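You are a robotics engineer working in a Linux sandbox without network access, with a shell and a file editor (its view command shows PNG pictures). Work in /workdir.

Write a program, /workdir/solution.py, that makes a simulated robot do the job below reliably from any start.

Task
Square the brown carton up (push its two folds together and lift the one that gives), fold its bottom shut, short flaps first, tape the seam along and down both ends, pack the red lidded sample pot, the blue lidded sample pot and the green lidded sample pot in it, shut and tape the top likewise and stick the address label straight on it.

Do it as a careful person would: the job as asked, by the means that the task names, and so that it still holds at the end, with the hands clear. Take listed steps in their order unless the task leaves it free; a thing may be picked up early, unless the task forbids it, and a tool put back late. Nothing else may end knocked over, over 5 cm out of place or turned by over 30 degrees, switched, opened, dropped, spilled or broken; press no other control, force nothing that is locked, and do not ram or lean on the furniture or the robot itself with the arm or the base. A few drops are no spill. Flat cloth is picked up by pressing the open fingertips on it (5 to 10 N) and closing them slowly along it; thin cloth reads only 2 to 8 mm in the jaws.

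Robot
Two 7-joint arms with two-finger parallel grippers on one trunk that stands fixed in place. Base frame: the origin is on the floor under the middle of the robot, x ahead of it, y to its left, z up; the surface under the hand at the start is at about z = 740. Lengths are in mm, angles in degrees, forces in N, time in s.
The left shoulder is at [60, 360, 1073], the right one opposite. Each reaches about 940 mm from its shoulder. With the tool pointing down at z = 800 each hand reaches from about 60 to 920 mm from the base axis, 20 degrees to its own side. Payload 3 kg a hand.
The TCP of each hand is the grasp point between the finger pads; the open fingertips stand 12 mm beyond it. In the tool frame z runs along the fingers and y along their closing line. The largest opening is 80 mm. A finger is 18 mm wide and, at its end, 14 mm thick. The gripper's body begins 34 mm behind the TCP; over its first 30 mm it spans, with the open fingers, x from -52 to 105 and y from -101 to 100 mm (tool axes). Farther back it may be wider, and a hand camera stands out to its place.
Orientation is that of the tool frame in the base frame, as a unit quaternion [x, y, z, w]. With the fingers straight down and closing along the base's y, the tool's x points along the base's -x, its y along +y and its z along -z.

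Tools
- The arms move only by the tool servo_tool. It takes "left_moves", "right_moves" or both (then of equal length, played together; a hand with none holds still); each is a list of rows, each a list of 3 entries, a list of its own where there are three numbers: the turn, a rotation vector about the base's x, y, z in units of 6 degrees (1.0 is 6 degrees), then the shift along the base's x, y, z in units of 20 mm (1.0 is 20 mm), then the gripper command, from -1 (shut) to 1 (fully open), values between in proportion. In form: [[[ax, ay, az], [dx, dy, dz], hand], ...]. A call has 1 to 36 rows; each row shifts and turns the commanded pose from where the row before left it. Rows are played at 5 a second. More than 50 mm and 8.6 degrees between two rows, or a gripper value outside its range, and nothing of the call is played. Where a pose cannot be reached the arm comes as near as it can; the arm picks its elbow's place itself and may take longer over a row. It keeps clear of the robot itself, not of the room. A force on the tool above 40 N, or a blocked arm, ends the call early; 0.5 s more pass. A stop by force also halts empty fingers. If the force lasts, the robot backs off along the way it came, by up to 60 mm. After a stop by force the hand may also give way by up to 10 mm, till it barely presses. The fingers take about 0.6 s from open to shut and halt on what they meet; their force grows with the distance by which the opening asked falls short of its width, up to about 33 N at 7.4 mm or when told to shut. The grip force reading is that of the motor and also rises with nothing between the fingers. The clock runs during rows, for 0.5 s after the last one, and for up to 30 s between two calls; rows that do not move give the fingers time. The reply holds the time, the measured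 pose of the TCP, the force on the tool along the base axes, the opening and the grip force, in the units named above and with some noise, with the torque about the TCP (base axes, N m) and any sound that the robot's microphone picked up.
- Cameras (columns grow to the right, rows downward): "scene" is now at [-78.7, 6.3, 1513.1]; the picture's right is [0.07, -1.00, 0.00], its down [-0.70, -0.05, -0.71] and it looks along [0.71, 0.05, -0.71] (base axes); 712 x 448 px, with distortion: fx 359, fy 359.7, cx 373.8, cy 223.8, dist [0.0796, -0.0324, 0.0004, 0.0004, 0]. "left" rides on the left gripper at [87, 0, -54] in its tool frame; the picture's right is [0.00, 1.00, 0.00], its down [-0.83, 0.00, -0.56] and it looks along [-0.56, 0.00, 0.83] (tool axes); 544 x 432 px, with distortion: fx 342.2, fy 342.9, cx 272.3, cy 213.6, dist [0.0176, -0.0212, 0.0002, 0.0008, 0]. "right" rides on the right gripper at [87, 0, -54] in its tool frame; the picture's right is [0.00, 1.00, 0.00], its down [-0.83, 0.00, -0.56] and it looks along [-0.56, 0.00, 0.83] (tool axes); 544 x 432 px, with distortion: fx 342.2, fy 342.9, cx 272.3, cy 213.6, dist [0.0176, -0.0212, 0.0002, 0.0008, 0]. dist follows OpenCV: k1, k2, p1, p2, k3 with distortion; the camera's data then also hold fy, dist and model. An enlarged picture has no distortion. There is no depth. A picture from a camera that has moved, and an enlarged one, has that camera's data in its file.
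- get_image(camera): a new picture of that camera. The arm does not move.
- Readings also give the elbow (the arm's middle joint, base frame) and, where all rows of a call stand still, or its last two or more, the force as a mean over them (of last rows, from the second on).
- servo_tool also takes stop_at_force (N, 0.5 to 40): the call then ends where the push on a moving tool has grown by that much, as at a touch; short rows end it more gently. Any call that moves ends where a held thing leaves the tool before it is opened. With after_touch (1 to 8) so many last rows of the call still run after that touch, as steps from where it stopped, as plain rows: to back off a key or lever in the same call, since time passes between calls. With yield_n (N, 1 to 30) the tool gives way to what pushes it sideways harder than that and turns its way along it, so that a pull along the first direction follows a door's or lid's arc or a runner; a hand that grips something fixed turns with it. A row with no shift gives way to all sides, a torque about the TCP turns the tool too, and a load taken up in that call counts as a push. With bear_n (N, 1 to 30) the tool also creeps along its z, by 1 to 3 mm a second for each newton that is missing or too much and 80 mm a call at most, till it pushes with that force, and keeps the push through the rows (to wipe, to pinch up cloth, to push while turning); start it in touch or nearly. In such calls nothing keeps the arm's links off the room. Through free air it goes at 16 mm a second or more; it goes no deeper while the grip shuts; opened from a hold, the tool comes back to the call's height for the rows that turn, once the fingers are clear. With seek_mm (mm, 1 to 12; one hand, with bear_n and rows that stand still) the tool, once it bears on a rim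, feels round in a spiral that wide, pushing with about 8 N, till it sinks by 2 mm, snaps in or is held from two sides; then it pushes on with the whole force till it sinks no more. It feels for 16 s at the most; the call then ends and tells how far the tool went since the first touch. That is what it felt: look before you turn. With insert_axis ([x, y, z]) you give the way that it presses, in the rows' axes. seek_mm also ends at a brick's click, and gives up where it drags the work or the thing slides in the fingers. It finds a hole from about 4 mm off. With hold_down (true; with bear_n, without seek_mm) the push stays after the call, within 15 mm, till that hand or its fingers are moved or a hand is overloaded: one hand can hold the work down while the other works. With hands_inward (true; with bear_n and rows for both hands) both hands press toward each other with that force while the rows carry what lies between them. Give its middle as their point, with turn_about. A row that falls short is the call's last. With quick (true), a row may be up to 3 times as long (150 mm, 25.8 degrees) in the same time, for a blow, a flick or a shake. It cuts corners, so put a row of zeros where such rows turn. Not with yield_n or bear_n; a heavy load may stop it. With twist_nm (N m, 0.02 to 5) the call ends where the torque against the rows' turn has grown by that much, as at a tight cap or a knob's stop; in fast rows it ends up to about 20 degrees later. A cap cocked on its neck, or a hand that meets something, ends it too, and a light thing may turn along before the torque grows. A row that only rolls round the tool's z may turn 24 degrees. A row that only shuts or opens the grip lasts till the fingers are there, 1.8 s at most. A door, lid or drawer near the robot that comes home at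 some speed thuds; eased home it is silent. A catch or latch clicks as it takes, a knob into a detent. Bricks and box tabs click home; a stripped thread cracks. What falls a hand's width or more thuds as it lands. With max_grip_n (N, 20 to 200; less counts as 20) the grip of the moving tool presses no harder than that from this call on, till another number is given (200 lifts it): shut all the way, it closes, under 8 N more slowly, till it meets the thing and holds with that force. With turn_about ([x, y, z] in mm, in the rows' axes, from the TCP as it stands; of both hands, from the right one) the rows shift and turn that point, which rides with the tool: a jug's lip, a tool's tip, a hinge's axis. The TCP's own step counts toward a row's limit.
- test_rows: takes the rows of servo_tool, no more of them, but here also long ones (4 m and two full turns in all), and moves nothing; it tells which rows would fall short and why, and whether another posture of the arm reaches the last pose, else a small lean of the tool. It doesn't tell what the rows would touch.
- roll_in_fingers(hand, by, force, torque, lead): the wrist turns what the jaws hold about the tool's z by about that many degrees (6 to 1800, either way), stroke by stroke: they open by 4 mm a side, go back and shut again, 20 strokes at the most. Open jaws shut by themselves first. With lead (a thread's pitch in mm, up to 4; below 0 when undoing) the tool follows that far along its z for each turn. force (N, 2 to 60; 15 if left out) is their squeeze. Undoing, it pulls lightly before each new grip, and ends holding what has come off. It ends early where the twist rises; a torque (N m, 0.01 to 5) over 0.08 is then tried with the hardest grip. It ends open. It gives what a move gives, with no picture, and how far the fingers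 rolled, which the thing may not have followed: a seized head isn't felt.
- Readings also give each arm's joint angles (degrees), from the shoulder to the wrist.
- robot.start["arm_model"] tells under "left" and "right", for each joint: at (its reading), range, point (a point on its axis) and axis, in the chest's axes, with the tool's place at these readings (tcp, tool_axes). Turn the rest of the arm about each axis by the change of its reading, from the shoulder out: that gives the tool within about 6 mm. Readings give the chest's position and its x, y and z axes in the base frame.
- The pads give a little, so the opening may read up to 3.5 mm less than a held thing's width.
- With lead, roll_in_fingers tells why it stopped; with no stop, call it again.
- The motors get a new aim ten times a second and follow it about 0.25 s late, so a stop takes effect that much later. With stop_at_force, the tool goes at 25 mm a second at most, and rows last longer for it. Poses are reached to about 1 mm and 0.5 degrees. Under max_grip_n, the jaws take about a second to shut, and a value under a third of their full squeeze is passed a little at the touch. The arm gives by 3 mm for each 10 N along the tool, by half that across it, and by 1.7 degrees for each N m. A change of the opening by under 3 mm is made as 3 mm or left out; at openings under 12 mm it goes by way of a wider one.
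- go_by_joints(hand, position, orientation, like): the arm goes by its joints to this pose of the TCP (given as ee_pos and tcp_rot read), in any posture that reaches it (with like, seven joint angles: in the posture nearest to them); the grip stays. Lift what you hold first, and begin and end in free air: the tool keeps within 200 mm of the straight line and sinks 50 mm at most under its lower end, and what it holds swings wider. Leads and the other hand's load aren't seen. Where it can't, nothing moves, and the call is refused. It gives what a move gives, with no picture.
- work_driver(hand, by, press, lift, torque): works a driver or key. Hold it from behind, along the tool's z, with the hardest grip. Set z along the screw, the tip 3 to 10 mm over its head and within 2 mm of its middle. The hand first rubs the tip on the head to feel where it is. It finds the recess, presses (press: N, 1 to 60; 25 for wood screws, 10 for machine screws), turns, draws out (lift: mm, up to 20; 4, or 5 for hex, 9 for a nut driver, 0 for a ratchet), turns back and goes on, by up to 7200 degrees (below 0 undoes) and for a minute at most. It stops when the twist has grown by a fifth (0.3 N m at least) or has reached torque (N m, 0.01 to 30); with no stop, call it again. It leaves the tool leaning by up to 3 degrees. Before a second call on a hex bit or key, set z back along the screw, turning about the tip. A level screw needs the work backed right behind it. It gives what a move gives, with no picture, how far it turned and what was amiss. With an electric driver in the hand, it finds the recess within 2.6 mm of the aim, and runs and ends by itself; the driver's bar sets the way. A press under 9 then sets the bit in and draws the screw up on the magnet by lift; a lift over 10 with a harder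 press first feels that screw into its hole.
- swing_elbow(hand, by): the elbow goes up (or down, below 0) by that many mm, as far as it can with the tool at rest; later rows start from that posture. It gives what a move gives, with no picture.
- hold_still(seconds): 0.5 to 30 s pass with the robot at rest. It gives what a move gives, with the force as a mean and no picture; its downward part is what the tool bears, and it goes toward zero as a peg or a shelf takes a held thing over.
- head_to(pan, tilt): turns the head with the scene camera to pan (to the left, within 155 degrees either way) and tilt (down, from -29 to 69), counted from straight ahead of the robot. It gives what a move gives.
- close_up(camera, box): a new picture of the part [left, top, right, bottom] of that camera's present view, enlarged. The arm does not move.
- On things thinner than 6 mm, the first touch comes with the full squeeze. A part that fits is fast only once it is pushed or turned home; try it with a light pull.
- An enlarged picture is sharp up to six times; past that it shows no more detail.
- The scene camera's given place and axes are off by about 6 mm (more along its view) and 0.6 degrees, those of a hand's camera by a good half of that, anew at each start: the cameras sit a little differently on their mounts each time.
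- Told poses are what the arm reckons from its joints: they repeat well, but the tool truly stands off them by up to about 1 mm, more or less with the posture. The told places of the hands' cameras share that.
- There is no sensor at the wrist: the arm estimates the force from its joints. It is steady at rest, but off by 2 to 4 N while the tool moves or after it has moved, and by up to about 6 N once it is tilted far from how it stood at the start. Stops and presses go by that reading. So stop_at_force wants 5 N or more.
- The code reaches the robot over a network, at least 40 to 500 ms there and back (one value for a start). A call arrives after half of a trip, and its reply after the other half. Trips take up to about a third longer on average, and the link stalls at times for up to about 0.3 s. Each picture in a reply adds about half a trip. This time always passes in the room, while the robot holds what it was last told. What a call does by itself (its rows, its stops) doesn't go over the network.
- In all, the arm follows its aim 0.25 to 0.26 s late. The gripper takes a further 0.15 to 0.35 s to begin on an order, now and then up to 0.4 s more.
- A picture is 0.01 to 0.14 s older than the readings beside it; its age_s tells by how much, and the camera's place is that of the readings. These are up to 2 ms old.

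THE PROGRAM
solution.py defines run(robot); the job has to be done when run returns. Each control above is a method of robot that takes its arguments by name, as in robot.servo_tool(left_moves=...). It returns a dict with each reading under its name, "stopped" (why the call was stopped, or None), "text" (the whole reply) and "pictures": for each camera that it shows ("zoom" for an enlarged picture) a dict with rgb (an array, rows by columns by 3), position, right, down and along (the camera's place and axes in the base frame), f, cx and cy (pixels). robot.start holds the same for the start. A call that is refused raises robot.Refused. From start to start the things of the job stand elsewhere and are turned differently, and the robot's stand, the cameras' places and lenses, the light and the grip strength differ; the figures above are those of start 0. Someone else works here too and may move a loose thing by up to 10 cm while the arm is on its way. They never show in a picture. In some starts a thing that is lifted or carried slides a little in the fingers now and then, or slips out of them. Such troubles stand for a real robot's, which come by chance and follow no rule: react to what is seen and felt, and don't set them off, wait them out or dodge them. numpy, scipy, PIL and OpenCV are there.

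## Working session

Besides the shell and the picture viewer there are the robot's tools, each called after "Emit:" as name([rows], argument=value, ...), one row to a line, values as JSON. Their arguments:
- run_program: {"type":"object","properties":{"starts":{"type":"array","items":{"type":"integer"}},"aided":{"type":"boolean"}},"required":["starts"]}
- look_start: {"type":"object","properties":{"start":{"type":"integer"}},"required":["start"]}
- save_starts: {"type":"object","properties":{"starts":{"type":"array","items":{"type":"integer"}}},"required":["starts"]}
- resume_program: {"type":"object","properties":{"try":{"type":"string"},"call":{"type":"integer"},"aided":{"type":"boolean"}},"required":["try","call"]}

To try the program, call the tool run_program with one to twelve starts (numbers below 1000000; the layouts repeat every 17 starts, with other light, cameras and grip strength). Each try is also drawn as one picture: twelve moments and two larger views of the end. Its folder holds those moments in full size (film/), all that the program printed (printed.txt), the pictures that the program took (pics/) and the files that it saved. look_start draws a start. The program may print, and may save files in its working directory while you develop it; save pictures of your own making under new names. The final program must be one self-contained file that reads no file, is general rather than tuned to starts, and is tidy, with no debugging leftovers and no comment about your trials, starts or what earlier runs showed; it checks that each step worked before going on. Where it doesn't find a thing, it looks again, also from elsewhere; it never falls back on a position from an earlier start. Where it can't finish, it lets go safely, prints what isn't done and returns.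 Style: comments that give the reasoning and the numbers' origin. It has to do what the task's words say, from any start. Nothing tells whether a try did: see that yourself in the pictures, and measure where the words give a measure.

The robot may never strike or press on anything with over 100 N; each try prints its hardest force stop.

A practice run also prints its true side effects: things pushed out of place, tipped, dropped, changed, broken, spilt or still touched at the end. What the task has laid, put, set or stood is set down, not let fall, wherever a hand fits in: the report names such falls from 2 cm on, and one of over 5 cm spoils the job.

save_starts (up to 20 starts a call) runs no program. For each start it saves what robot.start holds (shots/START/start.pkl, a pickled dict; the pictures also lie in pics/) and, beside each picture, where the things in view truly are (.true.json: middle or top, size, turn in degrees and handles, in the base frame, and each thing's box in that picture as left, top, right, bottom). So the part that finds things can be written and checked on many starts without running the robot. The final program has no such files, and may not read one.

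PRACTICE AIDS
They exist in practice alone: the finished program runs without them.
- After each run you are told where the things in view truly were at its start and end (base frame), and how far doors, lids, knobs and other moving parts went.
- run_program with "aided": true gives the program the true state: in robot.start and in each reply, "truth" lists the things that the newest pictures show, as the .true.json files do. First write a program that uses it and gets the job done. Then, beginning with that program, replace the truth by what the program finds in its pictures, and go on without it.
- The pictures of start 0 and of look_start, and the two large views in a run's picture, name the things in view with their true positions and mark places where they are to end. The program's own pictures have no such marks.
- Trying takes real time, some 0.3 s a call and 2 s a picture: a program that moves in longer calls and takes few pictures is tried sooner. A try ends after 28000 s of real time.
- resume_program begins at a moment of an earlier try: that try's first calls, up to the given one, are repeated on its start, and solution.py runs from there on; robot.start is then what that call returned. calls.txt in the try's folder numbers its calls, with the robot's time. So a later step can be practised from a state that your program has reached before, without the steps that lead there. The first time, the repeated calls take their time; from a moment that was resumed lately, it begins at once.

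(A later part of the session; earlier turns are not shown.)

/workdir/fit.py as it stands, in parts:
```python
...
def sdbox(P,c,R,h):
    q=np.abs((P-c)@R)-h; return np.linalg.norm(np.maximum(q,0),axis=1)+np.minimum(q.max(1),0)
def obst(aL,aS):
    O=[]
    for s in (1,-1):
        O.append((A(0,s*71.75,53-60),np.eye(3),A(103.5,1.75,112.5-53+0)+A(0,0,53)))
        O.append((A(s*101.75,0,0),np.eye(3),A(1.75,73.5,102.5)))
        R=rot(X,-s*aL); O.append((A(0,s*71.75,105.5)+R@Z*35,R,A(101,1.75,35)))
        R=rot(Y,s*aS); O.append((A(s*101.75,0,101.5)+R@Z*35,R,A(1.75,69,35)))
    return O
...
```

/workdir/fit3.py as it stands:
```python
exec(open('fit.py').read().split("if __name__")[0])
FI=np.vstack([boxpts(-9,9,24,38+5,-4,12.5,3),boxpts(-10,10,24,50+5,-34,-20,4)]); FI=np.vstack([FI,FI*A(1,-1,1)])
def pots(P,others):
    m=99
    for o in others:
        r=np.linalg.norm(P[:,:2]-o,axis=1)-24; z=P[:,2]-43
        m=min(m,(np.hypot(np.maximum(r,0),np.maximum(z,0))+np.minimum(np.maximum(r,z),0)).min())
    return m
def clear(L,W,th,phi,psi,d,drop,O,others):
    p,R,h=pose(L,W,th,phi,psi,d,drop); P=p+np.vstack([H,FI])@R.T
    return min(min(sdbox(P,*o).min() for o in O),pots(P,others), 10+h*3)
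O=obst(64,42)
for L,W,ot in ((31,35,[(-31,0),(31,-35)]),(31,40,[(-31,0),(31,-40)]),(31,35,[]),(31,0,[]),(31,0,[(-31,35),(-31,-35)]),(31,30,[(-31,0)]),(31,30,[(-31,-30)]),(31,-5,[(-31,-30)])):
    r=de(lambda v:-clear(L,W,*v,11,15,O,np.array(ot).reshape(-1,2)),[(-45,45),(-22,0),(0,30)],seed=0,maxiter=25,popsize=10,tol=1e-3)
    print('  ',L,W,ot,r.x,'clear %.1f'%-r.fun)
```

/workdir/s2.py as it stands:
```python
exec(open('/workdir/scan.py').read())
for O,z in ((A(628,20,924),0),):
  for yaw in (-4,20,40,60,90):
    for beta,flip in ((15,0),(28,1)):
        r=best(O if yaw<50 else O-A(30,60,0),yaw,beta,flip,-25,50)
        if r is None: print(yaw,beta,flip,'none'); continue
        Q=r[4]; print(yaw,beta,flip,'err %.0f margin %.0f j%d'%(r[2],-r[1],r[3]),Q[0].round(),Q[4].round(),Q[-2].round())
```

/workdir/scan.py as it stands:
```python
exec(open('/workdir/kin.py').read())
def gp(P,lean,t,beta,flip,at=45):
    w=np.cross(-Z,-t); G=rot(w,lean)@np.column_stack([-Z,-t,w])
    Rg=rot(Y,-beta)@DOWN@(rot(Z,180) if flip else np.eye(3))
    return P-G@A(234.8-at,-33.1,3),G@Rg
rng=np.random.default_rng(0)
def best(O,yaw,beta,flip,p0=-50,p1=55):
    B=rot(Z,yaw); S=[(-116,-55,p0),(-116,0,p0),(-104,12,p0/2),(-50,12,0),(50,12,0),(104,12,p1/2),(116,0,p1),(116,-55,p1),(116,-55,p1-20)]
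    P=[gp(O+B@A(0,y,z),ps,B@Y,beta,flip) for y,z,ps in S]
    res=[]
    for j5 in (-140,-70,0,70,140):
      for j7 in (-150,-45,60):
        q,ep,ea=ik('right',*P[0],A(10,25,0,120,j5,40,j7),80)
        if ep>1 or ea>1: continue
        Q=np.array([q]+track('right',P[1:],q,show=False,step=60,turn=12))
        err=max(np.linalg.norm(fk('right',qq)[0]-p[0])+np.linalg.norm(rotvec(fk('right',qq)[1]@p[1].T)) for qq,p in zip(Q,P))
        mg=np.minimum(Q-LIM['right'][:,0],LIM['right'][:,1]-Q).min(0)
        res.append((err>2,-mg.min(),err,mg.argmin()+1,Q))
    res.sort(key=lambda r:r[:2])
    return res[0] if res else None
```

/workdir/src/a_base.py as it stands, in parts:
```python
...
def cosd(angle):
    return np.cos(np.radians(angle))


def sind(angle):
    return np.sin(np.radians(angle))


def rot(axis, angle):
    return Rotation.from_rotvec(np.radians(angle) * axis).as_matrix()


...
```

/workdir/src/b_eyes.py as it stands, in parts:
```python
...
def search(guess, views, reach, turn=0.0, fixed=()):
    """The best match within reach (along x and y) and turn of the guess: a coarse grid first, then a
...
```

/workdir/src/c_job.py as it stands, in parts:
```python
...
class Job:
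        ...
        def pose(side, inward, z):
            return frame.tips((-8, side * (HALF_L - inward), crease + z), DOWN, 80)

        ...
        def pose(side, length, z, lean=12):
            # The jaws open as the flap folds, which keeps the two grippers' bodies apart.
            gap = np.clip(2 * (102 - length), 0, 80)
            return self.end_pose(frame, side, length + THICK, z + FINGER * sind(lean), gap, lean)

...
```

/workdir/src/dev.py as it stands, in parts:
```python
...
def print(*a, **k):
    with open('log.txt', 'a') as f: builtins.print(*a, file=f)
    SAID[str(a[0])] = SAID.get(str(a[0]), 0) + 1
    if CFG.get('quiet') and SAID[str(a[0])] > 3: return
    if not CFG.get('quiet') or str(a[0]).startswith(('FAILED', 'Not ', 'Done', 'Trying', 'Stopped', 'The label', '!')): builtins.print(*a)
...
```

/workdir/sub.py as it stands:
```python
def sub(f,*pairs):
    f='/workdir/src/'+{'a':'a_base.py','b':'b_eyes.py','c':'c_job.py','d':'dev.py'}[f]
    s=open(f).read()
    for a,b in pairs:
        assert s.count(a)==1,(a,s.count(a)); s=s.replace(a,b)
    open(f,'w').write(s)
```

```bash
cd /workdir && grep -l "slot\|POT_SLOTS\|heading" *.py | head; wc -l scan.py room.py room2.py lay.py; cat room2.py | head -80; python3 - <<'P'
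import re,glob,numpy as np
for f in sorted(glob.glob('/workdir/runs/0[6-9]*/log.txt')):
    t=open(f).read()
    m=re.search(r'look pack bottom \[([^\]]*)\]',t)
    if not m: continue
    c=[float(x) for x in m.group(1).split()]; a=np.radians(c[2]); o=[]
    for col in('red','blue','green'):
        k=re.search(r'find pack %s pot \[([^\]]*)\]'%col,t)
        if k: p=np.array([float(x) for x in k.group(1).split()][:2])-c[:2]; o+=[p[0]*np.cos(a)+p[1]*np.sin(a),-p[0]*np.sin(a)+p[1]*np.cos(a)]
    fm=re.search(r'fmax (\d+) (\d+)',t[m.end():])
    print(f.split('/')[-2],np.round(o).astype(int),'yaw %.0f'%c[2],fm and fm.group(2))
P
```

```text
dry.py
solution.py
  20 scan.py
  24 room.py
  24 room2.py
  31 lay.py
  99 total
exec(open('fit.py').read().split("def obst")[0])
exec(open('lay.py').read().split("if __name__")[0].replace("exec(open('lib.py').read())",""))
from scipy.optimize import differential_evolution as de
Hs=H[::3]
def B(t,z0,z1): return (A(*t['centre'][:2],(z0+z1)/2),rot(Z,t['yaw']),A(t['size'][0]/2,t['size'][1]/2,(z1-z0)/2))
for i in range(17):
    T=truth(i)
    if 'sample board' not in T or 'label board' not in T or 'label feeder' not in T: continue
    L=T.get('address label')
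    obs=[B(T['label board'],700,748),B(T['sample board'],700,748),B(T['label feeder'],700,823)]+[B(T[c+' lidded sample pot'],700,791.5) for c in('red','blue','green')]+([B(L,820,826)] if L else [])
    if 0: print('   feeder rel',(rot(Z,-L['yaw'])@(A(*T['label feeder']['centre'])-L['centre']))[:2],'board rel',(rot(Z,-L['yaw'])@(A(*T['label board']['centre'])-L['centre']))[:2],end=' ')
    cart=boxpts(-101,241,-126,126,1,7,12)
    def cl(x,y,yaw,off=0,gap=50,ll=0,lr=0):
        R=rot(Z,yaw); u,a=R[:,0],R[:,1]; C=A(x,y,740); P=[C+cart@R.T]
        F=boxpts(-9,9,gap/2,gap/2+14,-4,12.5,6); F=np.vstack([F,F*A(1,-1,1),Hs])
        for s,d,l in ((-1,101,ll),(1,241,lr)):
            Rt=rot(a,-s*l)@framex(-Z,-u); P.append(C+u*s*(d+4+9)+a*off+Z*(1+9*sind(l))+(F-A(0,0,12.5))@Rt.T)
        P=np.vstack(P); return min(sdbox(P,*o).min() for o in obs)
    out=[]
    for x,kw in ((575,dict(ll=15,lr=10,gap=16)),(575,dict(ll=15,lr=10,gap=16,off=-28)),(590,dict(ll=15,lr=10,gap=16,off=-28)),(575,dict(ll=5,lr=5,gap=16,off=-28))):
        best=max((cl(x,y,yaw,**kw),y,yaw) for y in np.arange(40,230,3) for yaw in (-90,))
        b2=max((cl(x,y,yaw,**kw),y,yaw) for y in np.arange(best[1]-12,best[1]+13,2) for yaw in (-98,-94,-86,-82))
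        out.append('%.0f@%d/%.0f@%d'%(best[0],best[1],b2[0],b2[2]))
    print(i,out,flush=True)
061_start1 [ 23 -40  42  16 -46   1] yaw -5 8
061_start7 [ 24 -41  55  19 -53   0] yaw -10 5
062_start7 [ 25 -42  55  18 -54   1] yaw -10 5
063_start2 [ 34 -37  54  18 -47   0] yaw -5 3
063_start4 [ 24 -47  57  11 -44  -5] yaw -12 8
063_start8 [ 34 -39  53  18 -48   0] yaw -4 4
063_start9 [ 36 -40  51  20 -49   2] yaw -4 3
068_start0 [ 34 -42  55  16 -47  -4] yaw -3 4
068_start11 [ 19 -46  53  20 -53   0] yaw -5 6
068_start12 [ 36 -40  54  18 -46   0] yaw -4 3
083_start14 [ 34 -41  53  17 -46  -2] yaw -2 3
083_start15 [ 39 -44  52  18 -48  -2] yaw -2 3
083_start16 [ 23 -41  48  19 -50   2] yaw -3 11
083_start3 [ 34 -39  54  19 -47   1] yaw -2 3
083_start6 [ 25 -44  53  20 -49   1] yaw -3 7
095_start17 [ 23 -43  51  17 -47  -2] yaw -3 3
095_start19 [ 36 -40  50  15 -43  -1] yaw -5 5
095_start21 [ 24 -43  47   8 -44  -1] yaw -13 14
095_start22 [ 34 -37  52  20 -48   1] yaw -3 4
095_start24 [ 34 -42  55  16 -51  -3] yaw -11 3
099_start21 [ 25 -46  54  12 -43  -4] yaw -12 14
```

```bash
cd /workdir && grep -l "pot\b\|pots" fit*.py s2.py t*.py kin.py | head; cat fit.py | cut -c1-220; echo ------; cat fit4.py | cut -c1-240
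```

```text
fit3.py
t2.py
t3.py
t4.py
t9.py
exec(open('lib.py').read())
from scipy.optimize import differential_evolution as de
def boxpts(x0,x1,y0,y1,z0,z1,n=5):
    g=[np.linspace(a,b,max(2,int(abs(b-a)/n)+1)) for a,b in ((x0,x1),(y0,y1),(z0,z1))]
    P=np.stack(np.meshgrid(*g,indexing='ij'),-1).reshape(-1,3)
    on=sum(((P[:,i]==g[i][0])|(P[:,i]==g[i][-1])).astype(int) for i in range(3)); return P[on>=2]
body=[]
for z,w in ((-34,19),(-42,23),(-50,24),(-60,25),(-70,25),(-80,26),(-90,27),(-104,28)):
    for y in np.arange(-93,94,3.): body+=[(w,y,z),(-w,y,z)]
    for s in (1,-1):
        for a in (30,60,90): body+=[(w-8+8*cosd(a),s*(93+8*sind(a)),z),(-w+8-8*cosd(a),s*(93+8*sind(a)),z)]
        body+=[(0,s*101,z)]
H=np.vstack([body,boxpts(-52,-35,-15,15,-80,-44,3),boxpts(72,105,-14,14,-80,-48,3),[(44*cosd(a),44*sind(a),z) for a in range(0,360,20) for z in (-108,-130)]])
def sdbox(P,c,R,h):
    q=np.abs((P-c)@R)-h; return np.linalg.norm(np.maximum(q,0),axis=1)+np.minimum(q.max(1),0)
def obst(aL,aS):
    O=[]
    for s in (1,-1):
        O.append((A(0,s*71.75,53-60),np.eye(3),A(103.5,1.75,112.5-53+0)+A(0,0,53)))
        O.append((A(s*101.75,0,0),np.eye(3),A(1.75,73.5,102.5)))
        R=rot(X,-s*aL); O.append((A(0,s*71.75,105.5)+R@Z*35,R,A(101,1.75,35)))
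        R=rot(Y,s*aS); O.append((A(s*101.75,0,101.5)+R@Z*35,R,A(1.75,69,35)))
    return O
def pose(L,W,th,phi,psi,d,drop):
    Rp=rot(Z,th)@rot(Y,phi); h=drop-24*abs(sind(phi))+21.5*(1-cosd(phi))
    base=A(L,W,0)+rot(Z,th)@A(np.sign(phi)*24*(1-cosd(phi)),0,h+24*abs(sind(phi)))
    R=Rp@rot(X,psi)@framex(-Z,Y); return base+Rp@Z*(43+12.5-d),R,h
def clear(L,W,th,phi,psi,d,drop,O):
    p,R,h=pose(L,W,th,phi,psi,d,drop); P=p+H@R.T
    return min(min(sdbox(P,*o).min() for o in O),P[:,2].min()-43, 10+h*3)
if __name__=='__main__':
  for aL,aS in ((64,45),(64,64),(78,64),(78,78),(88,88)):
    O=obst(aL,aS); print('flaps',aL,aS)
    for L,W in ((34,26),(34,-26),(34,0),(34,-10),(5,38),(5,-38)):
        r=de(lambda v:-clear(L,W,*v,12,15,O),[(-50,50),(-20,0),(-5,25)],seed=0,maxiter=25,popsize=8,tol=1e-3)
        print('  ',L,W,r.x,'clear %.1f'%-r.fun)
------
exec(open('fit3.py').read().split("O=obst(64,42)")[0])
for aL,aS in ((64,54),(55,45)):
  O=obst(aL,aS); print(aL,aS)
  for L,W,ot in ((42,38,[(48,-17)]),(42,38,[]),(48,-17,[]),(54,-17,[]),(48,-17,[(42,38)]),(48,0,[(-42,38),(-48,-17)]),(42,30,[(-42,38),(-48,-17)])):
    r=de(lambda v:-clear(L,W,*v,11,15,O,np.array(ot).reshape(-1,2)),[(-50,50),(-30,0),(0,30)],seed=0,maxiter=25,popsize=10,tol=1e-3)
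    print('  ',L,W,ot,r.x,'clear %.1f'%-r.fun)
```

```bash
cd /workdir && cat fit3.py | cut -c1-260; nproc
```

```text
exec(open('fit.py').read().split("if __name__")[0])
FI=np.vstack([boxpts(-9,9,24,38+5,-4,12.5,3),boxpts(-10,10,24,50+5,-34,-20,4)]); FI=np.vstack([FI,FI*A(1,-1,1)])
def pots(P,others):
    m=99
    for o in others:
        r=np.linalg.norm(P[:,:2]-o,axis=1)-24; z=P[:,2]-43
        m=min(m,(np.hypot(np.maximum(r,0),np.maximum(z,0))+np.minimum(np.maximum(r,z),0)).min())
    return m
def clear(L,W,th,phi,psi,d,drop,O,others):
    p,R,h=pose(L,W,th,phi,psi,d,drop); P=p+np.vstack([H,FI])@R.T
    return min(min(sdbox(P,*o).min() for o in O),pots(P,others), 10+h*3)
O=obst(64,42)
for L,W,ot in ((31,35,[(-31,0),(31,-35)]),(31,40,[(-31,0),(31,-40)]),(31,35,[]),(31,0,[]),(31,0,[(-31,35),(-31,-35)]),(31,30,[(-31,0)]),(31,30,[(-31,-30)]),(31,-5,[(-31,-30)])):
    r=de(lambda v:-clear(L,W,*v,11,15,O,np.array(ot).reshape(-1,2)),[(-45,45),(-22,0),(0,30)],seed=0,maxiter=25,popsize=10,tol=1e-3)
    print('  ',L,W,ot,r.x,'clear %.1f'%-r.fun)
2
```

```bash
cd /workdir && cat > fit5.py <<'P'
exec(open('fit3.py').read().split("O=obst(64,42)")[0])
O=obst(63,53)
def parts(L,W,th,phi,psi,ot,drop=14):
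    p,R,h=pose(L,W,th,phi,psi,10.5,drop); P=p+np.vstack([H,FI])@R.T
    Rp=rot(Z,th)@rot(Y,phi); top=p-Rp@Z*2; ring=np.array([[24*cosd(a),24*sind(a),z] for a in range(0,360,15) for z in(0,-11)]+[[21*cosd(a),21*sind(a),z] for a in range(0,360,15) for z in(-27,-43)])
    Q=top+ring@Rp.T
    return min(sdbox(P,*o).min() for o in O),pots(P,ot),min(pots(Q,ot),min(sdbox(Q,*o).min() for o in O)),h
ot=np.array([(23,43),(35,40),(42,38)])
print('now red',parts(42,38,17.5,-22,20,[]),'blue',parts(51,-17,-33,-20.5,16,ot),'green',parts(48,0,-28,-17,19,[]))
def f(v,ot): a=parts(*v,ot); return -min(a[0],a[1],a[2],3*a[3]-6)
for seed in(0,1):
    r=de(f,[(45,66),(-45,0),(-50,50),(-26,0),(0,30)],args=(ot,),seed=seed,maxiter=40,popsize=10,tol=1e-3); print('blue',r.x,np.array(parts(*r.x,ot)))
for L,W in((48,38),(54,38),(54,34),(58,30),(54,42)):
    r=de(lambda v:f([L,W,*v],[]),[(-50,50),(-26,0),(0,30)],seed=0,maxiter=25,popsize=8,tol=1e-3); print('red',L,W,r.x,np.array(parts(L,W,*r.x,[])))
P
time python3 fit5.py
```

```text
now red (np.float64(5.715869846464852), 99, np.float64(11.664507467716128), np.float64(6.574988884832182)) blue (np.float64(6.109152183000301), np.float64(-0.9443565879177882), np.float64(0.516417655893811), np.float64(6.956570780932235)) green (np.float64(7.096978934790363), 99, np.float64(32.640374850880036), np.float64(7.922526833449056))
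blue [ 47.2 -21.7 -33.4 -20.7  13.9] [5.  5.  5.3 6.9]
blue [ 46.4 -21.8 -33.7 -21.   14.1] [5.1 5.3 5.4 6.8]
red 48 38 [ 15.5 -24.5  22.4] [ 7.  99.  11.7  6. ]
red 54 38 [ 15.5 -26.   22.4] [ 6.5 99.  11.8  5.7]
red 54 34 [ 13.9 -25.8  22.1] [ 6.6 99.  15.7  5.7]
red 58 30 [  9.2 -26.   22.2] [ 5.3 99.  18.9  5.7]
red 54 42 [ 14.8 -25.9  23.4] [ 5.9 99.   7.8  5.7]
real	0m15.473s
user	0m17.219s
sys	0m0.052s
```

```bash
cd /workdir && python3 - <<'P'
from sub import sub
sub('c',("'blue': (51, 17, 33, -20.5, 16)","'blue': (47, 22, 33.5, -21, 14)"))
P
./mk quiet
```

```text
(no output)
```

Emit:
run_program(starts=[18,21,20,23,25,26], aided=true)

```text
start 18: the program ran to its end; ended at 478 s after 223 calls; force stops 0; side effects: none; picture: runs/100_start18/film.png
truly, at the start (base frame, mm): brown carton middle [714.0, 65.0, 742.0], turned -94.0 degrees; red lidded sample pot middle [594.0, -214.0, 770.0], turned -96.0 degrees; brown carton inside top [665.0, 68.0, 813.0], turned -94.0 degrees; blue lidded sample pot middle [673.0, -222.0, 770.0], turned -96.0 degrees; green lidded sample pot middle [752.0, -230.0, 770.0], turned -96.0 degrees; address label middle [689.0, 310.0, 823.0], turned -83.0 degrees; brown carton right bottom flap middle [615.0, -99.0, 744.0], turned to -0.0 degrees (shut 90.0, open 0.0); red tape gun middle [698.0, -350.0, 777.0], turned -6.0 degrees; brown carton back bottom flap middle [613.0, -68.0, 751.0], turned to 0.0 degrees (shut 90.0, open 0.0); sample board middle [709.0, -311.0, 744.0], turned -96.0 degrees; brown carton left bottom flap middle [629.0, 101.0, 748.0], turned to 0.0 degrees (shut 90.0, open 0.0); brown carton front bottom flap middle [623.0, 71.0, 742.0], turned to 0.0 degrees (shut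 90.0, open 0.0); brown carton right wall middle [702.0, -105.0, 744.0], turned to 2.0 degrees (shut 90.0, open 0.0); brown carton back wall middle [704.0, -75.0, 751.0], turned to 178.0 degrees (shut 90.0, open 0.0); label feeder middle [722.0, 314.0, 785.0], turned -83.0 degrees; brown carton left wall middle [716.0, 95.0, 748.0], turned to 2.0 degrees (shut 90.0, open 0.0)
truly, at the end (base frame, mm): brown carton middle [598.0, -68.0, 866.0], turned -2.0 degrees; red lidded sample pot middle [594.0, -214.0, 770.0], turned -96.0 degrees; brown carton inside top [601.0, 4.0, 916.0], turned -2.0 degrees; blue lidded sample pot middle [673.0, -222.0, 770.0], turned -96.0 degrees; green lidded sample pot middle [752.0, -230.0, 770.0], turned -96.0 degrees; address label middle [689.0, 310.0, 823.0], turned -83.0 degrees; brown carton front bottom flap middle [600.0, -32.0, 922.0], turned to 90.4 degrees (shut 90.0, open 0.0); label feeder middle [722.0, 314.0, 785.0], turned -83.0 degrees; sample board middle [709.0, -312.0, 744.0], turned -96.0 degrees; label board middle [706.0, 312.0, 744.0], turned -83.0 degrees; brown carton left bottom flap middle [538.0, 4.0, 917.0], turned to 91.3 degrees (shut 90.0, open 0.0); brown carton back wall middle [610.0, 75.0, 866.0], turned to 92.8 degrees (shut 90.0, open 0.0); brown carton back bottom flap middle [609.0, 40.0, 922.0], turned to 90.4 degrees (shut 90.0, open 0.0); brown carton right bottom flap middle [670.0, 3.0, 917.0], turned to 91.4 degrees (shut 90.0, open 0.0); brown carton left wall middle [502.0, 7.0, 866.0], turned to 87.2 degrees (shut 90.0, open 0.0); brown carton front top flap middle [598.0, -67.0, 775.0], turned to 1.0 degrees (shut 90.0, open 0.0)
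truly, parts that move: brown carton right bottom flap turns from 90 (shut) to 0 (open) degrees: -0 at the start, -0 to 172 on the way, 91.4 at the end; brown carton back bottom flap turns from 90 (shut) to 0 (open) degrees: 0 at the start, 0 to 90.4 on the way, 90.4 at the end; brown carton left bottom flap turns from 90 (shut) to 0 (open) degrees: 0 at the start, 0 to 172 on the way, 91.3 at the end; brown carton front bottom flap turns from 90 (shut) to 0 (open) degrees: 0 at the start, -0.2 to 90.4 on the way, 90.4 at the end; brown carton right wall turns from 90 (shut) to 0 (open) degrees: 2 at the start, 2 to 135 on the way, 87.2 at the end; brown carton back wall turns from 90 (shut) to 0 (open) degrees: 178 at the start, 45 to 178 on the way, 92.8 at the end; brown carton left wall turns from 90 (shut) to 0 (open) degrees: 2 at the start, 2 to 135 on the way, 87.2 at the end; brown carton right top flap turns from 90 (shut) to 0 (open) degrees: -0 at the start, -0 to -0 on the way, 0 at the end
! STOP 141 ('inspect_gun', 1427) stopped in row 12 (right hand): the held thing left the tool; the comm [605.4, 55.9, 938.8] [-2.3, -2.5, 3.7] [0.4, -0.18, 0.34] [36.0, 20.9, -16.0, 116.8, 70.6, 51.4, -121.2] [225.1, 267.9, 1340.1] [772.6, -129.4, 1131.0] [-2.0, 0.5, -2.2] [-0.08, -0.13, 0.1] [-8.3, 36.4, 15.1, 82.3, 83.7, 80.3, 72.4] [312.0, -375.1, 1280.1]
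!   heard 141 ('inspect_gun', 1427)  thud
Trying again: stopped in row 12 (right hand): the held thing left the tool; the commanded pose is now the measured one.
!  look hold_seam flaps [603.5 2.1 -1.2 87. 90. 90. 70.3 90. ] err [ -2. -0.1 0.8 -0.6 -1.5 -1.4 -20. -0.3] <<< q 0.42
! not found approach tape gun [ 572. -407.2 -20.1] q 0.03 best 0.08
! not found seek tape gun [ 622.4 -215.2 -17.6] q 0.10 best 0.20
! not found seek tape gun [ 774.6 -460.7 25.6] q 0.11 best 0.25
Trying again: the tape gun is not to be seen.
!  look hold_seam flaps [602.5 2. -1.1 86.8 90. 90. 70.4 90. ] err [ -2. -0.1 1.1 -0.9 -1.4 -1.3 -19.9 -0.4] <<< q 0.41
FAILED 5 (Failed(Failed('the tape gun is not to be seen')), [821, 47])

start 21: the program ran to its end; ended at 926 s after 371 calls; force stops 0; side effects: none; picture: runs/100_start21/film.png
truly, at the start (base frame, mm): brown carton middle [710.0, 177.0, 742.0], turned -90.0 degrees; red lidded sample pot middle [577.0, -132.0, 770.0], turned -89.0 degrees; brown carton inside top [660.0, 176.0, 813.0], turned -90.0 degrees; blue lidded sample pot middle [657.0, -130.0, 770.0], turned -89.0 degrees; green lidded sample pot middle [737.0, -129.0, 770.0], turned -89.0 degrees; address label middle [690.0, 437.0, 823.0], turned -89.0 degrees; red tape gun middle [698.0, -254.0, 777.0], turned 1.0 degrees; brown carton left bottom flap middle [622.0, 206.0, 748.0], turned to 0.0 degrees (shut 90.0, open 0.0); sample board middle [704.0, -214.0, 744.0], turned -89.0 degrees; brown carton right bottom flap middle [623.0, 6.0, 744.0], turned to -0.0 degrees (shut 90.0, open 0.0); brown carton front bottom flap middle [619.0, 176.0, 742.0], turned to 0.0 degrees (shut 90.0, open 0.0); brown carton back bottom flap middle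 [619.0, 36.0, 751.0], turned to 0.0 degrees (shut 90.0, open 0.0); brown carton left wall middle [710.0, 207.0, 748.0], turned to 2.0 degrees (shut 90.0, open 0.0); brown carton right wall middle [711.0, 6.0, 744.0], turned to 2.0 degrees (shut 90.0, open 0.0); brown carton back wall middle [711.0, 37.0, 751.0], turned to 178.0 degrees (shut 90.0, open 0.0); label feeder middle [723.0, 438.0, 785.0], turned -89.0 degrees
truly, at the end (base frame, mm): brown carton middle [639.0, 26.0, 797.0], turned 164.0 degrees; address label middle [662.0, 125.0, 855.0], turned -106.0 degrees; label feeder middle [722.0, 438.0, 785.0], turned -89.0 degrees; red tape gun middle [691.0, -251.0, 777.0], turned 0.0 degrees; brown carton back top flap middle [663.0, 132.0, 853.0], turned to 90.2 degrees (shut 90.0, open 0.0); brown carton right top flap middle [593.0, 116.0, 849.0], turned to 89.9 degrees (shut 90.0, open 0.0); label board middle [707.0, 437.0, 744.0], turned -89.0 degrees; brown carton back wall middle [673.0, 166.0, 797.0], turned to 92.8 degrees (shut 90.0, open 0.0); brown carton right wall middle [558.0, 125.0, 797.0], turned to 87.2 degrees (shut 90.0, open 0.0); sample board middle [704.0, -215.0, 744.0], turned -89.0 degrees; brown carton front top flap middle [649.0, 61.0, 853.0], turned to 90.1 degrees (shut 90.0, open 0.0); brown carton left top flap middle [719.0, 76.0, 849.0], turned to 89.9 degrees (shut 90.0, open 0.0); brown carton right bottom flap middle [593.0, 116.0, 745.0], turned to 89.7 degrees (shut 90.0, open 0.0)
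truly, parts that move: brown carton left bottom flap turns from 90 (shut) to 0 (open) degrees: 0 at the start, 0 to 172 on the way, 89.7 at the end; brown carton right bottom flap turns from 90 (shut) to 0 (open) degrees: -0 at the start, -0 to 172 on the way, 89.7 at the end; brown carton front bottom flap turns from 90 (shut) to 0 (open) degrees: 0 at the start, -0.2 to 90.4 on the way, 90 at the end; brown carton back bottom flap turns from 90 (shut) to 0 (open) degrees: 0 at the start, 0 to 90.4 on the way, 90 at the end; brown carton left wall turns from 90 (shut) to 0 (open) degrees: 2 at the start, 2 to 135 on the way, 87.2 at the end; brown carton right wall turns from 90 (shut) to 0 (open) degrees: 2 at the start, 2 to 135 on the way, 87.2 at the end; brown carton back wall turns from 90 (shut) to 0 (open) degrees: 178 at the start, 45 to 178 on the way, 92.8 at the end; brown carton left top flap turns from 90 (shut) to 0 (open) degrees: 0 at the start, -109.7 to 137 on the way, 89.9 at the end
!  look turn_over end [645.7 84.4 0.6 89.7] err [ 0.2 -4.1 -0.5 -0.3] <<< q 0.41
! not found approach red pot [ 616.5 -174. 0. ] err [14.5 25. 0. ] <<< q 0.07 best 0.26
The label lies 0 degrees off the line of the carton.
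Done.

start 20: the program ran to its end; ended at 811 s after 371 calls; force stops 0; side effects: none; picture: runs/100_start20/film.png
truly, at the start (base frame, mm): brown carton middle [703.0, 80.0, 742.0], turned -97.0 degrees; red lidded sample pot middle [573.0, -248.0, 769.0], turned -90.0 degrees; brown carton inside top [654.0, 86.0, 813.0], turned -97.0 degrees; blue lidded sample pot middle [653.0, -249.0, 769.0], turned -90.0 degrees; green lidded sample pot middle [733.0, -249.0, 769.0], turned -90.0 degrees; address label middle [633.0, 302.0, 823.0], turned -87.0 degrees; label feeder middle [666.0, 304.0, 785.0], turned -87.0 degrees; brown carton left bottom flap middle [620.0, 121.0, 748.0], turned to 0.0 degrees (shut 90.0, open 0.0); label board middle [650.0, 303.0, 744.0], turned -87.0 degrees; brown carton front bottom flap middle [612.0, 92.0, 742.0], turned to 0.0 degrees (shut 90.0, open 0.0); brown carton right bottom flap middle [594.0, -78.0, 744.0], turned to -0.0 degrees (shut 90.0, open 0.0); brown carton back bottom flap middle [594.0, -47.0, 751.0], turned to 0.0 degrees (shut 90.0, open 0.0); brown carton left wall middle [707.0, 110.0, 748.0], turned to 2.0 degrees (shut 90.0, open 0.0); brown carton right wall middle [681.0, -89.0, 744.0], turned to 2.0 degrees (shut 90.0, open 0.0); red tape gun middle [691.0, -373.0, 777.0], turned 0.0 degrees; sample board middle [698.0, -334.0, 744.0], turned -90.0 degrees
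truly, at the end (base frame, mm): brown carton middle [650.0, -100.0, 797.0], turned 176.0 degrees; address label middle [652.0, 0.0, 855.0], turned -95.0 degrees; label feeder middle [667.0, 304.0, 785.0], turned -87.0 degrees; red tape gun middle [680.0, -373.0, 777.0], turned -1.0 degrees; label board middle [651.0, 303.0, 744.0], turned -87.0 degrees; brown carton front top flap middle [652.0, -65.0, 853.0], turned to 90.2 degrees (shut 90.0, open 0.0); sample board middle [698.0, -334.0, 744.0], turned -90.0 degrees; brown carton right top flap middle [586.0, -22.0, 849.0], turned to 89.9 degrees (shut 90.0, open 0.0); brown carton left top flap middle [718.0, -35.0, 849.0], turned to 89.9 degrees (shut 90.0, open 0.0); brown carton back top flap middle [651.0, 8.0, 853.0], turned to 90.2 degrees (shut 90.0, open 0.0); brown carton right wall middle [550.0, -21.0, 797.0], turned to 87.3 degrees (shut 90.0, open 0.0); brown carton back wall middle [654.0, 43.0, 797.0], turned to 92.7 degrees (shut 90.0, open 0.0)
truly, parts that move: brown carton left bottom flap turns from 90 (shut) to 0 (open) degrees: 0 at the start, 0 to 172 on the way, 89.7 at the end; brown carton front bottom flap turns from 90 (shut) to 0 (open) degrees: 0 at the start, -0.3 to 90.4 on the way, 90 at the end; brown carton right bottom flap turns from 90 (shut) to 0 (open) degrees: -0 at the start, -0 to 172 on the way, 89.7 at the end; brown carton back bottom flap turns from 90 (shut) to 0 (open) degrees: 0 at the start, 0 to 90.3 on the way, 90 at the end; brown carton left wall turns from 90 (shut) to 0 (open) degrees: 2 at the start, 2 to 135 on the way, 87.3 at the end; brown carton right wall turns from 90 (shut) to 0 (open) degrees: 2 at the start, 2 to 135 on the way, 87.3 at the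 end; brown carton back wall turns from 90 (shut) to 0 (open) degrees: 178 at the start, 45 to 178 on the way, 92.7 at the end; brown carton right top flap turns from 90 (shut) to 0 (open) degrees: -0 at the start, -109.1 to 137.8 on the way, 89.9 at the end
!  look turn_over end [650.5 -33.6 -2.8 89.4] err [-0.5 -4.1 -0.6 -0.6] <<< q 0.41
! not found approach red pot [ 566.4 -277.6 0. ] err [-7.6 39.4 0. ] <<< q 0.11 best 0.15
The label lies 0 degrees off the line of the carton.
Done.

start 23: the program ran to its end; ended at 896 s after 367 calls; force stops 0; side effects: none; picture: runs/100_start23/film.png
truly, at the start (base frame, mm): brown carton middle [690.0, 52.0, 742.0], turned -93.0 degrees; red lidded sample pot middle [574.0, -245.0, 770.0], turned -87.0 degrees; brown carton inside top [641.0, 54.0, 813.0], turned -93.0 degrees; blue lidded sample pot middle [654.0, -240.0, 770.0], turned -87.0 degrees; green lidded sample pot middle [734.0, -236.0, 770.0], turned -87.0 degrees; address label middle [723.0, 316.0, 823.0], turned -128.0 degrees; brown carton left bottom flap middle [605.0, 86.0, 748.0], turned to 0.0 degrees (shut 90.0, open 0.0); brown carton front bottom flap middle [599.0, 56.0, 742.0], turned to 0.0 degrees (shut 90.0, open 0.0); red tape gun middle [699.0, -362.0, 777.0], turned 3.0 degrees; brown carton left wall middle [692.0, 82.0, 748.0], turned to 2.0 degrees (shut 90.0, open 0.0); sample board middle [704.0, -322.0, 744.0], turned -87.0 degrees; label feeder middle [749.0, 296.0, 785.0], turned -128.0 degrees; brown carton back bottom flap middle [593.0, -83.0, 751.0], turned to 0.0 degrees (shut 90.0, open 0.0); brown carton right bottom flap middle [595.0, -114.0, 744.0], turned to -0.0 degrees (shut 90.0,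 open 0.0); brown carton right wall middle [682.0, -118.0, 744.0], turned to 2.0 degrees (shut 90.0, open 0.0); brown carton left top flap middle [779.0, 78.0, 748.0], turned to 0.0 degrees (shut 90.0, open 0.0)
truly, at the end (base frame, mm): brown carton middle [651.0, -97.0, 797.0], turned 174.0 degrees; address label middle [653.0, 7.0, 855.0], turned -96.0 degrees; red tape gun middle [698.0, -362.0, 777.0], turned 3.0 degrees; label feeder middle [749.0, 296.0, 785.0], turned -128.0 degrees; brown carton front top flap middle [654.0, -62.0, 853.0], turned to 90.2 degrees (shut 90.0, open 0.0); sample board middle [705.0, -322.0, 744.0], turned -87.0 degrees; label board middle [736.0, 306.0, 744.0], turned -128.0 degrees; brown carton right top flap middle [589.0, -17.0, 849.0], turned to 89.9 degrees (shut 90.0, open 0.0); brown carton left top flap middle [720.0, -33.0, 849.0], turned to 89.9 degrees (shut 90.0, open 0.0); brown carton back top flap middle [655.0, 11.0, 853.0], turned to 90.2 degrees (shut 90.0, open 0.0); brown carton right wall middle [553.0, -15.0, 797.0], turned to 87.2 degrees (shut 90.0, open 0.0); brown carton back wall middle [658.0, 46.0, 797.0], turned to 92.8 degrees (shut 90.0, open 0.0)
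truly, parts that move: brown carton left bottom flap turns from 90 (shut) to 0 (open) degrees: 0 at the start, 0 to 172 on the way, 89.7 at the end; brown carton front bottom flap turns from 90 (shut) to 0 (open) degrees: 0 at the start, -0.4 to 90.4 on the way, 90 at the end; brown carton left wall turns from 90 (shut) to 0 (open) degrees: 2 at the start, 2 to 135 on the way, 87.2 at the end; brown carton back bottom flap turns from 90 (shut) to 0 (open) degrees: 0 at the start, 0 to 90.4 on the way, 90 at the end; brown carton right bottom flap turns from 90 (shut) to 0 (open) degrees: -0 at the start, -0 to 172 on the way, 89.7 at the end; brown carton right wall turns from 90 (shut) to 0 (open) degrees: 2 at the start, 2 to 135 on the way, 87.2 at the end; brown carton left top flap turns from 90 (shut) to 0 (open) degrees: 0 at the start, -106.8 to 134.1 on the way, 89.9 at the end; brown carton back wall turns from 90 (shut) to 0 (open) degrees: 178 at the start, 45 to 178 on the way, 92.8 at the end
The label lies 0 degrees off the line of the carton.
Done.

start 25: the program ran to its end; ended at 862 s after 407 calls; force stops 0; side effects: none; picture: runs/100_start25/film.png
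truly, at the start (base frame, mm): brown carton middle [674.0, 63.0, 742.0], turned -93.0 degrees; red lidded sample pot middle [583.0, -229.0, 770.0], turned -91.0 degrees; brown carton inside top [625.0, 65.0, 813.0], turned -93.0 degrees; blue lidded sample pot middle [663.0, -230.0, 770.0], turned -91.0 degrees; green lidded sample pot middle [743.0, -231.0, 770.0], turned -91.0 degrees; address label middle [691.0, 291.0, 823.0], turned -55.0 degrees; red tape gun middle [700.0, -355.0, 777.0], turned -1.0 degrees; sample board middle [707.0, -316.0, 744.0], turned -91.0 degrees; label feeder middle [718.0, 310.0, 785.0], turned -55.0 degrees; brown carton left bottom flap middle [588.0, 97.0, 748.0], turned to 0.0 degrees (shut 90.0, open 0.0); brown carton left wall middle [676.0, 93.0, 748.0], turned to 2.0 degrees (shut 90.0, open 0.0); brown carton front bottom flap middle [583.0, 67.0, 742.0], turned to 0.0 degrees (shut 90.0, open 0.0); label board middle [705.0, 300.0, 744.0], turned -55.0 degrees; brown carton right bottom flap middle [579.0, -103.0, 744.0], turned to -0.0 degrees (shut 90.0, open 0.0); brown carton right wall middle [667.0, -107.0, 744.0], turned to 2.0 degrees (shut 90.0, open 0.0); brown carton left top flap middle [763.0, 89.0, 748.0], turned to 0.0 degrees (shut 90.0, open 0.0)
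truly, at the end (base frame, mm): brown carton middle [637.0, -81.0, 797.0], turned 172.0 degrees; address label middle [645.0, 22.0, 855.0], turned -98.0 degrees; label feeder middle [718.0, 310.0, 785.0], turned -55.0 degrees; red tape gun middle [703.0, -359.0, 777.0], turned -1.0 degrees; sample board middle [707.0, -317.0, 744.0], turned -91.0 degrees; label board middle [705.0, 301.0, 744.0], turned -55.0 degrees; brown carton front top flap middle [642.0, -46.0, 853.0], turned to 90.2 degrees (shut 90.0, open 0.0); brown carton right top flap middle [578.0, 1.0, 849.0], turned to 89.9 degrees (shut 90.0, open 0.0); brown carton left top flap middle [709.0, -20.0, 849.0], turned to 89.9 degrees (shut 90.0, open 0.0); brown carton back top flap middle [645.0, 27.0, 853.0], turned to 90.2 degrees (shut 90.0, open 0.0); brown carton back wall middle [650.0, 62.0, 797.0], turned to 92.8 degrees (shut 90.0, open 0.0); brown carton right wall middle [543.0, 4.0, 797.0], turned to 87.2 degrees (shut 90.0, open 0.0)
truly, parts that move: brown carton left bottom flap turns from 90 (shut) to 0 (open) degrees: 0 at the start, 0 to 172 on the way, 89.7 at the end; brown carton left wall turns from 90 (shut) to 0 (open) degrees: 2 at the start, 2 to 135 on the way, 87.2 at the end; brown carton front bottom flap turns from 90 (shut) to 0 (open) degrees: 0 at the start, -0.1 to 90.3 on the way, 90 at the end; brown carton right bottom flap turns from 90 (shut) to 0 (open) degrees: -0 at the start, -0 to 172 on the way, 89.7 at the end; brown carton right wall turns from 90 (shut) to 0 (open) degrees: 2 at the start, 2 to 135 on the way, 87.2 at the end; brown carton left top flap turns from 90 (shut) to 0 (open) degrees: 0 at the start, -108.7 to 135 on the way, 89.9 at the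 end; brown carton back bottom flap turns from 90 (shut) to 0 (open) degrees: 0 at the start, 0 to 90.4 on the way, 90 at the end; brown carton back wall turns from 90 (shut) to 0 (open) degrees: 178 at the start, 45 to 178 on the way, 92.8 at the end
! STOP 287 ('pick', 924) stopped in row 11 (right hand): the held thing left the tool; the comm [534.5, -6.3, 872.0] [0.1, 4.1, 9.6] [-0.38, 0.02, 0.11] [0.5, 27.5, 37.5, 124.0, -83.5, 30.1, 102.1] [264.0, 307.9, 1322.9] [667.6, -376.8, 833.8] [2.1, 1.9, -0.4] [-0.39, 0.04, 0.14] [-8.5, 30.3, 6.9, 114.3, -5.6, 35.8, 2.8] [289.1, -384.0, 1305.0]
Trying again: the tape gun is not in the hand.
!   slid gun lifted [ 0.9 22.1  1. ] y 0 21.8 FL [1.3 3.9 8.3] [604.0, -81.0, 797.0]
!   roller moved 24.9
The label lies 0 degrees off the line of the carton.
Trying again: the carton did not slide.
!  look attempt bottom [639.8 -9.8 -7.1 92.8 76.6 90. 90. 90. ] err [ -0.2 -0.3 -0. 0.5 -13.3 0.1 -0.2 -0.2] <<< q 0.44
!  look push_back bottom [643.4 -9.8 -7.6 92.7 76.3 90. 90. 90. ] err [ -0.3 -0.3 0. 0.3 -13.6 0.1 -0.2 -0.2] <<< q 0.44
Done.

start 26: the program ran to its end; ended at 877 s after 376 calls; force stops 0; side effects: none; picture: runs/100_start26/film.png
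truly, at the start (base frame, mm): brown carton middle [698.0, 63.0, 742.0], turned -86.0 degrees; red lidded sample pot middle [574.0, -222.0, 770.0], turned -86.0 degrees; brown carton inside top [648.0, 60.0, 813.0], turned -86.0 degrees; blue lidded sample pot middle [653.0, -217.0, 770.0], turned -86.0 degrees; green lidded sample pot middle [733.0, -212.0, 770.0], turned -86.0 degrees; address label middle [684.0, 302.0, 823.0], turned -88.0 degrees; label feeder middle [717.0, 303.0, 785.0], turned -88.0 degrees; label board middle [701.0, 303.0, 744.0], turned -88.0 degrees; brown carton left bottom flap middle [608.0, 88.0, 748.0], turned to 0.0 degrees (shut 90.0, open 0.0); brown carton right bottom flap middle [621.0, -112.0, 744.0], turned to -0.0 degrees (shut 90.0, open 0.0); brown carton left wall middle [696.0, 93.0, 748.0], turned to 2.0 degrees (shut 90.0, open 0.0); red tape gun middle [700.0, -339.0, 777.0], turned 4.0 degrees; brown carton back bottom flap middle [615.0, -82.0, 751.0], turned to 0.0 degrees (shut 90.0, open 0.0); sample board middle [704.0, -299.0, 744.0], turned -86.0 degrees; brown carton front bottom flap middle [606.0, 58.0, 742.0], turned to 0.0 degrees (shut 90.0, open 0.0); brown carton left top flap middle [783.0, 99.0, 748.0], turned to 0.0 degrees (shut 90.0, open 0.0)
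truly, at the end (base frame, mm): brown carton middle [647.0, -76.0, 797.0], turned 173.0 degrees; address label middle [655.0, 27.0, 855.0], turned -98.0 degrees; red tape gun middle [691.0, -340.0, 777.0], turned 3.0 degrees; label feeder middle [717.0, 303.0, 785.0], turned -88.0 degrees; sample board middle [704.0, -300.0, 744.0], turned -87.0 degrees; label board middle [701.0, 303.0, 744.0], turned -88.0 degrees; brown carton front top flap middle [652.0, -41.0, 853.0], turned to 90.2 degrees (shut 90.0, open 0.0); brown carton right top flap middle [588.0, 6.0, 849.0], turned to 89.9 degrees (shut 90.0, open 0.0); brown carton left top flap middle [719.0, -14.0, 849.0], turned to 89.9 degrees (shut 90.0, open 0.0); brown carton back top flap middle [655.0, 32.0, 853.0], turned to 90.2 degrees (shut 90.0, open 0.0); brown carton back wall middle [659.0, 67.0, 797.0], turned to 92.8 degrees (shut 90.0, open 0.0); brown carton right wall middle [552.0, 9.0, 797.0], turned to 87.2 degrees (shut 90.0, open 0.0)
truly, parts that move: brown carton left bottom flap turns from 90 (shut) to 0 (open) degrees: 0 at the start, 0 to 172 on the way, 89.7 at the end; brown carton right bottom flap turns from 90 (shut) to 0 (open) degrees: -0 at the start, -0 to 172 on the way, 89.7 at the end; brown carton left wall turns from 90 (shut) to 0 (open) degrees: 2 at the start, 2 to 135 on the way, 87.2 at the end; brown carton back bottom flap turns from 90 (shut) to 0 (open) degrees: 0 at the start, 0 to 90.4 on the way, 90 at the end; brown carton front bottom flap turns from 90 (shut) to 0 (open) degrees: 0 at the start, -0.2 to 90.4 on the way, 90 at the end; brown carton left top flap turns from 90 (shut) to 0 (open) degrees: 0 at the start, -108.2 to 136.8 on the way, 89.9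 at the end; brown carton right wall turns from 90 (shut) to 0 (open) degrees: 2 at the start, 2 to 135 on the way, 87.2 at the end; brown carton back wall turns from 90 (shut) to 0 (open) degrees: 178 at the start, 45 to 178 on the way, 92.8 at the end
! STOP 222 ('pick', 924) stopped in row 5 (right hand): the held thing left the tool; the comma [560.0, 379.2, 1080.0] [0.0, -0.9, -0.3] [0.21, 0.06, -0.19] [26.0, -9.4, -27.1, 126.7, -4.7, 61.9, 1.1] [95.2, 385.0, 1396.9] [730.9, -214.2, 818.3] [0.7, -1.0, -0.6] [0.06, 0.04, -0.25] [14.7, 46.0, 1.6, 87.5, -24.4, 54.6, -58.5] [334.9, -284.9, 1233.2]
Trying again: the green pot is not in the hand.
The label lies 0 degrees off the line of the carton.
Done.
```

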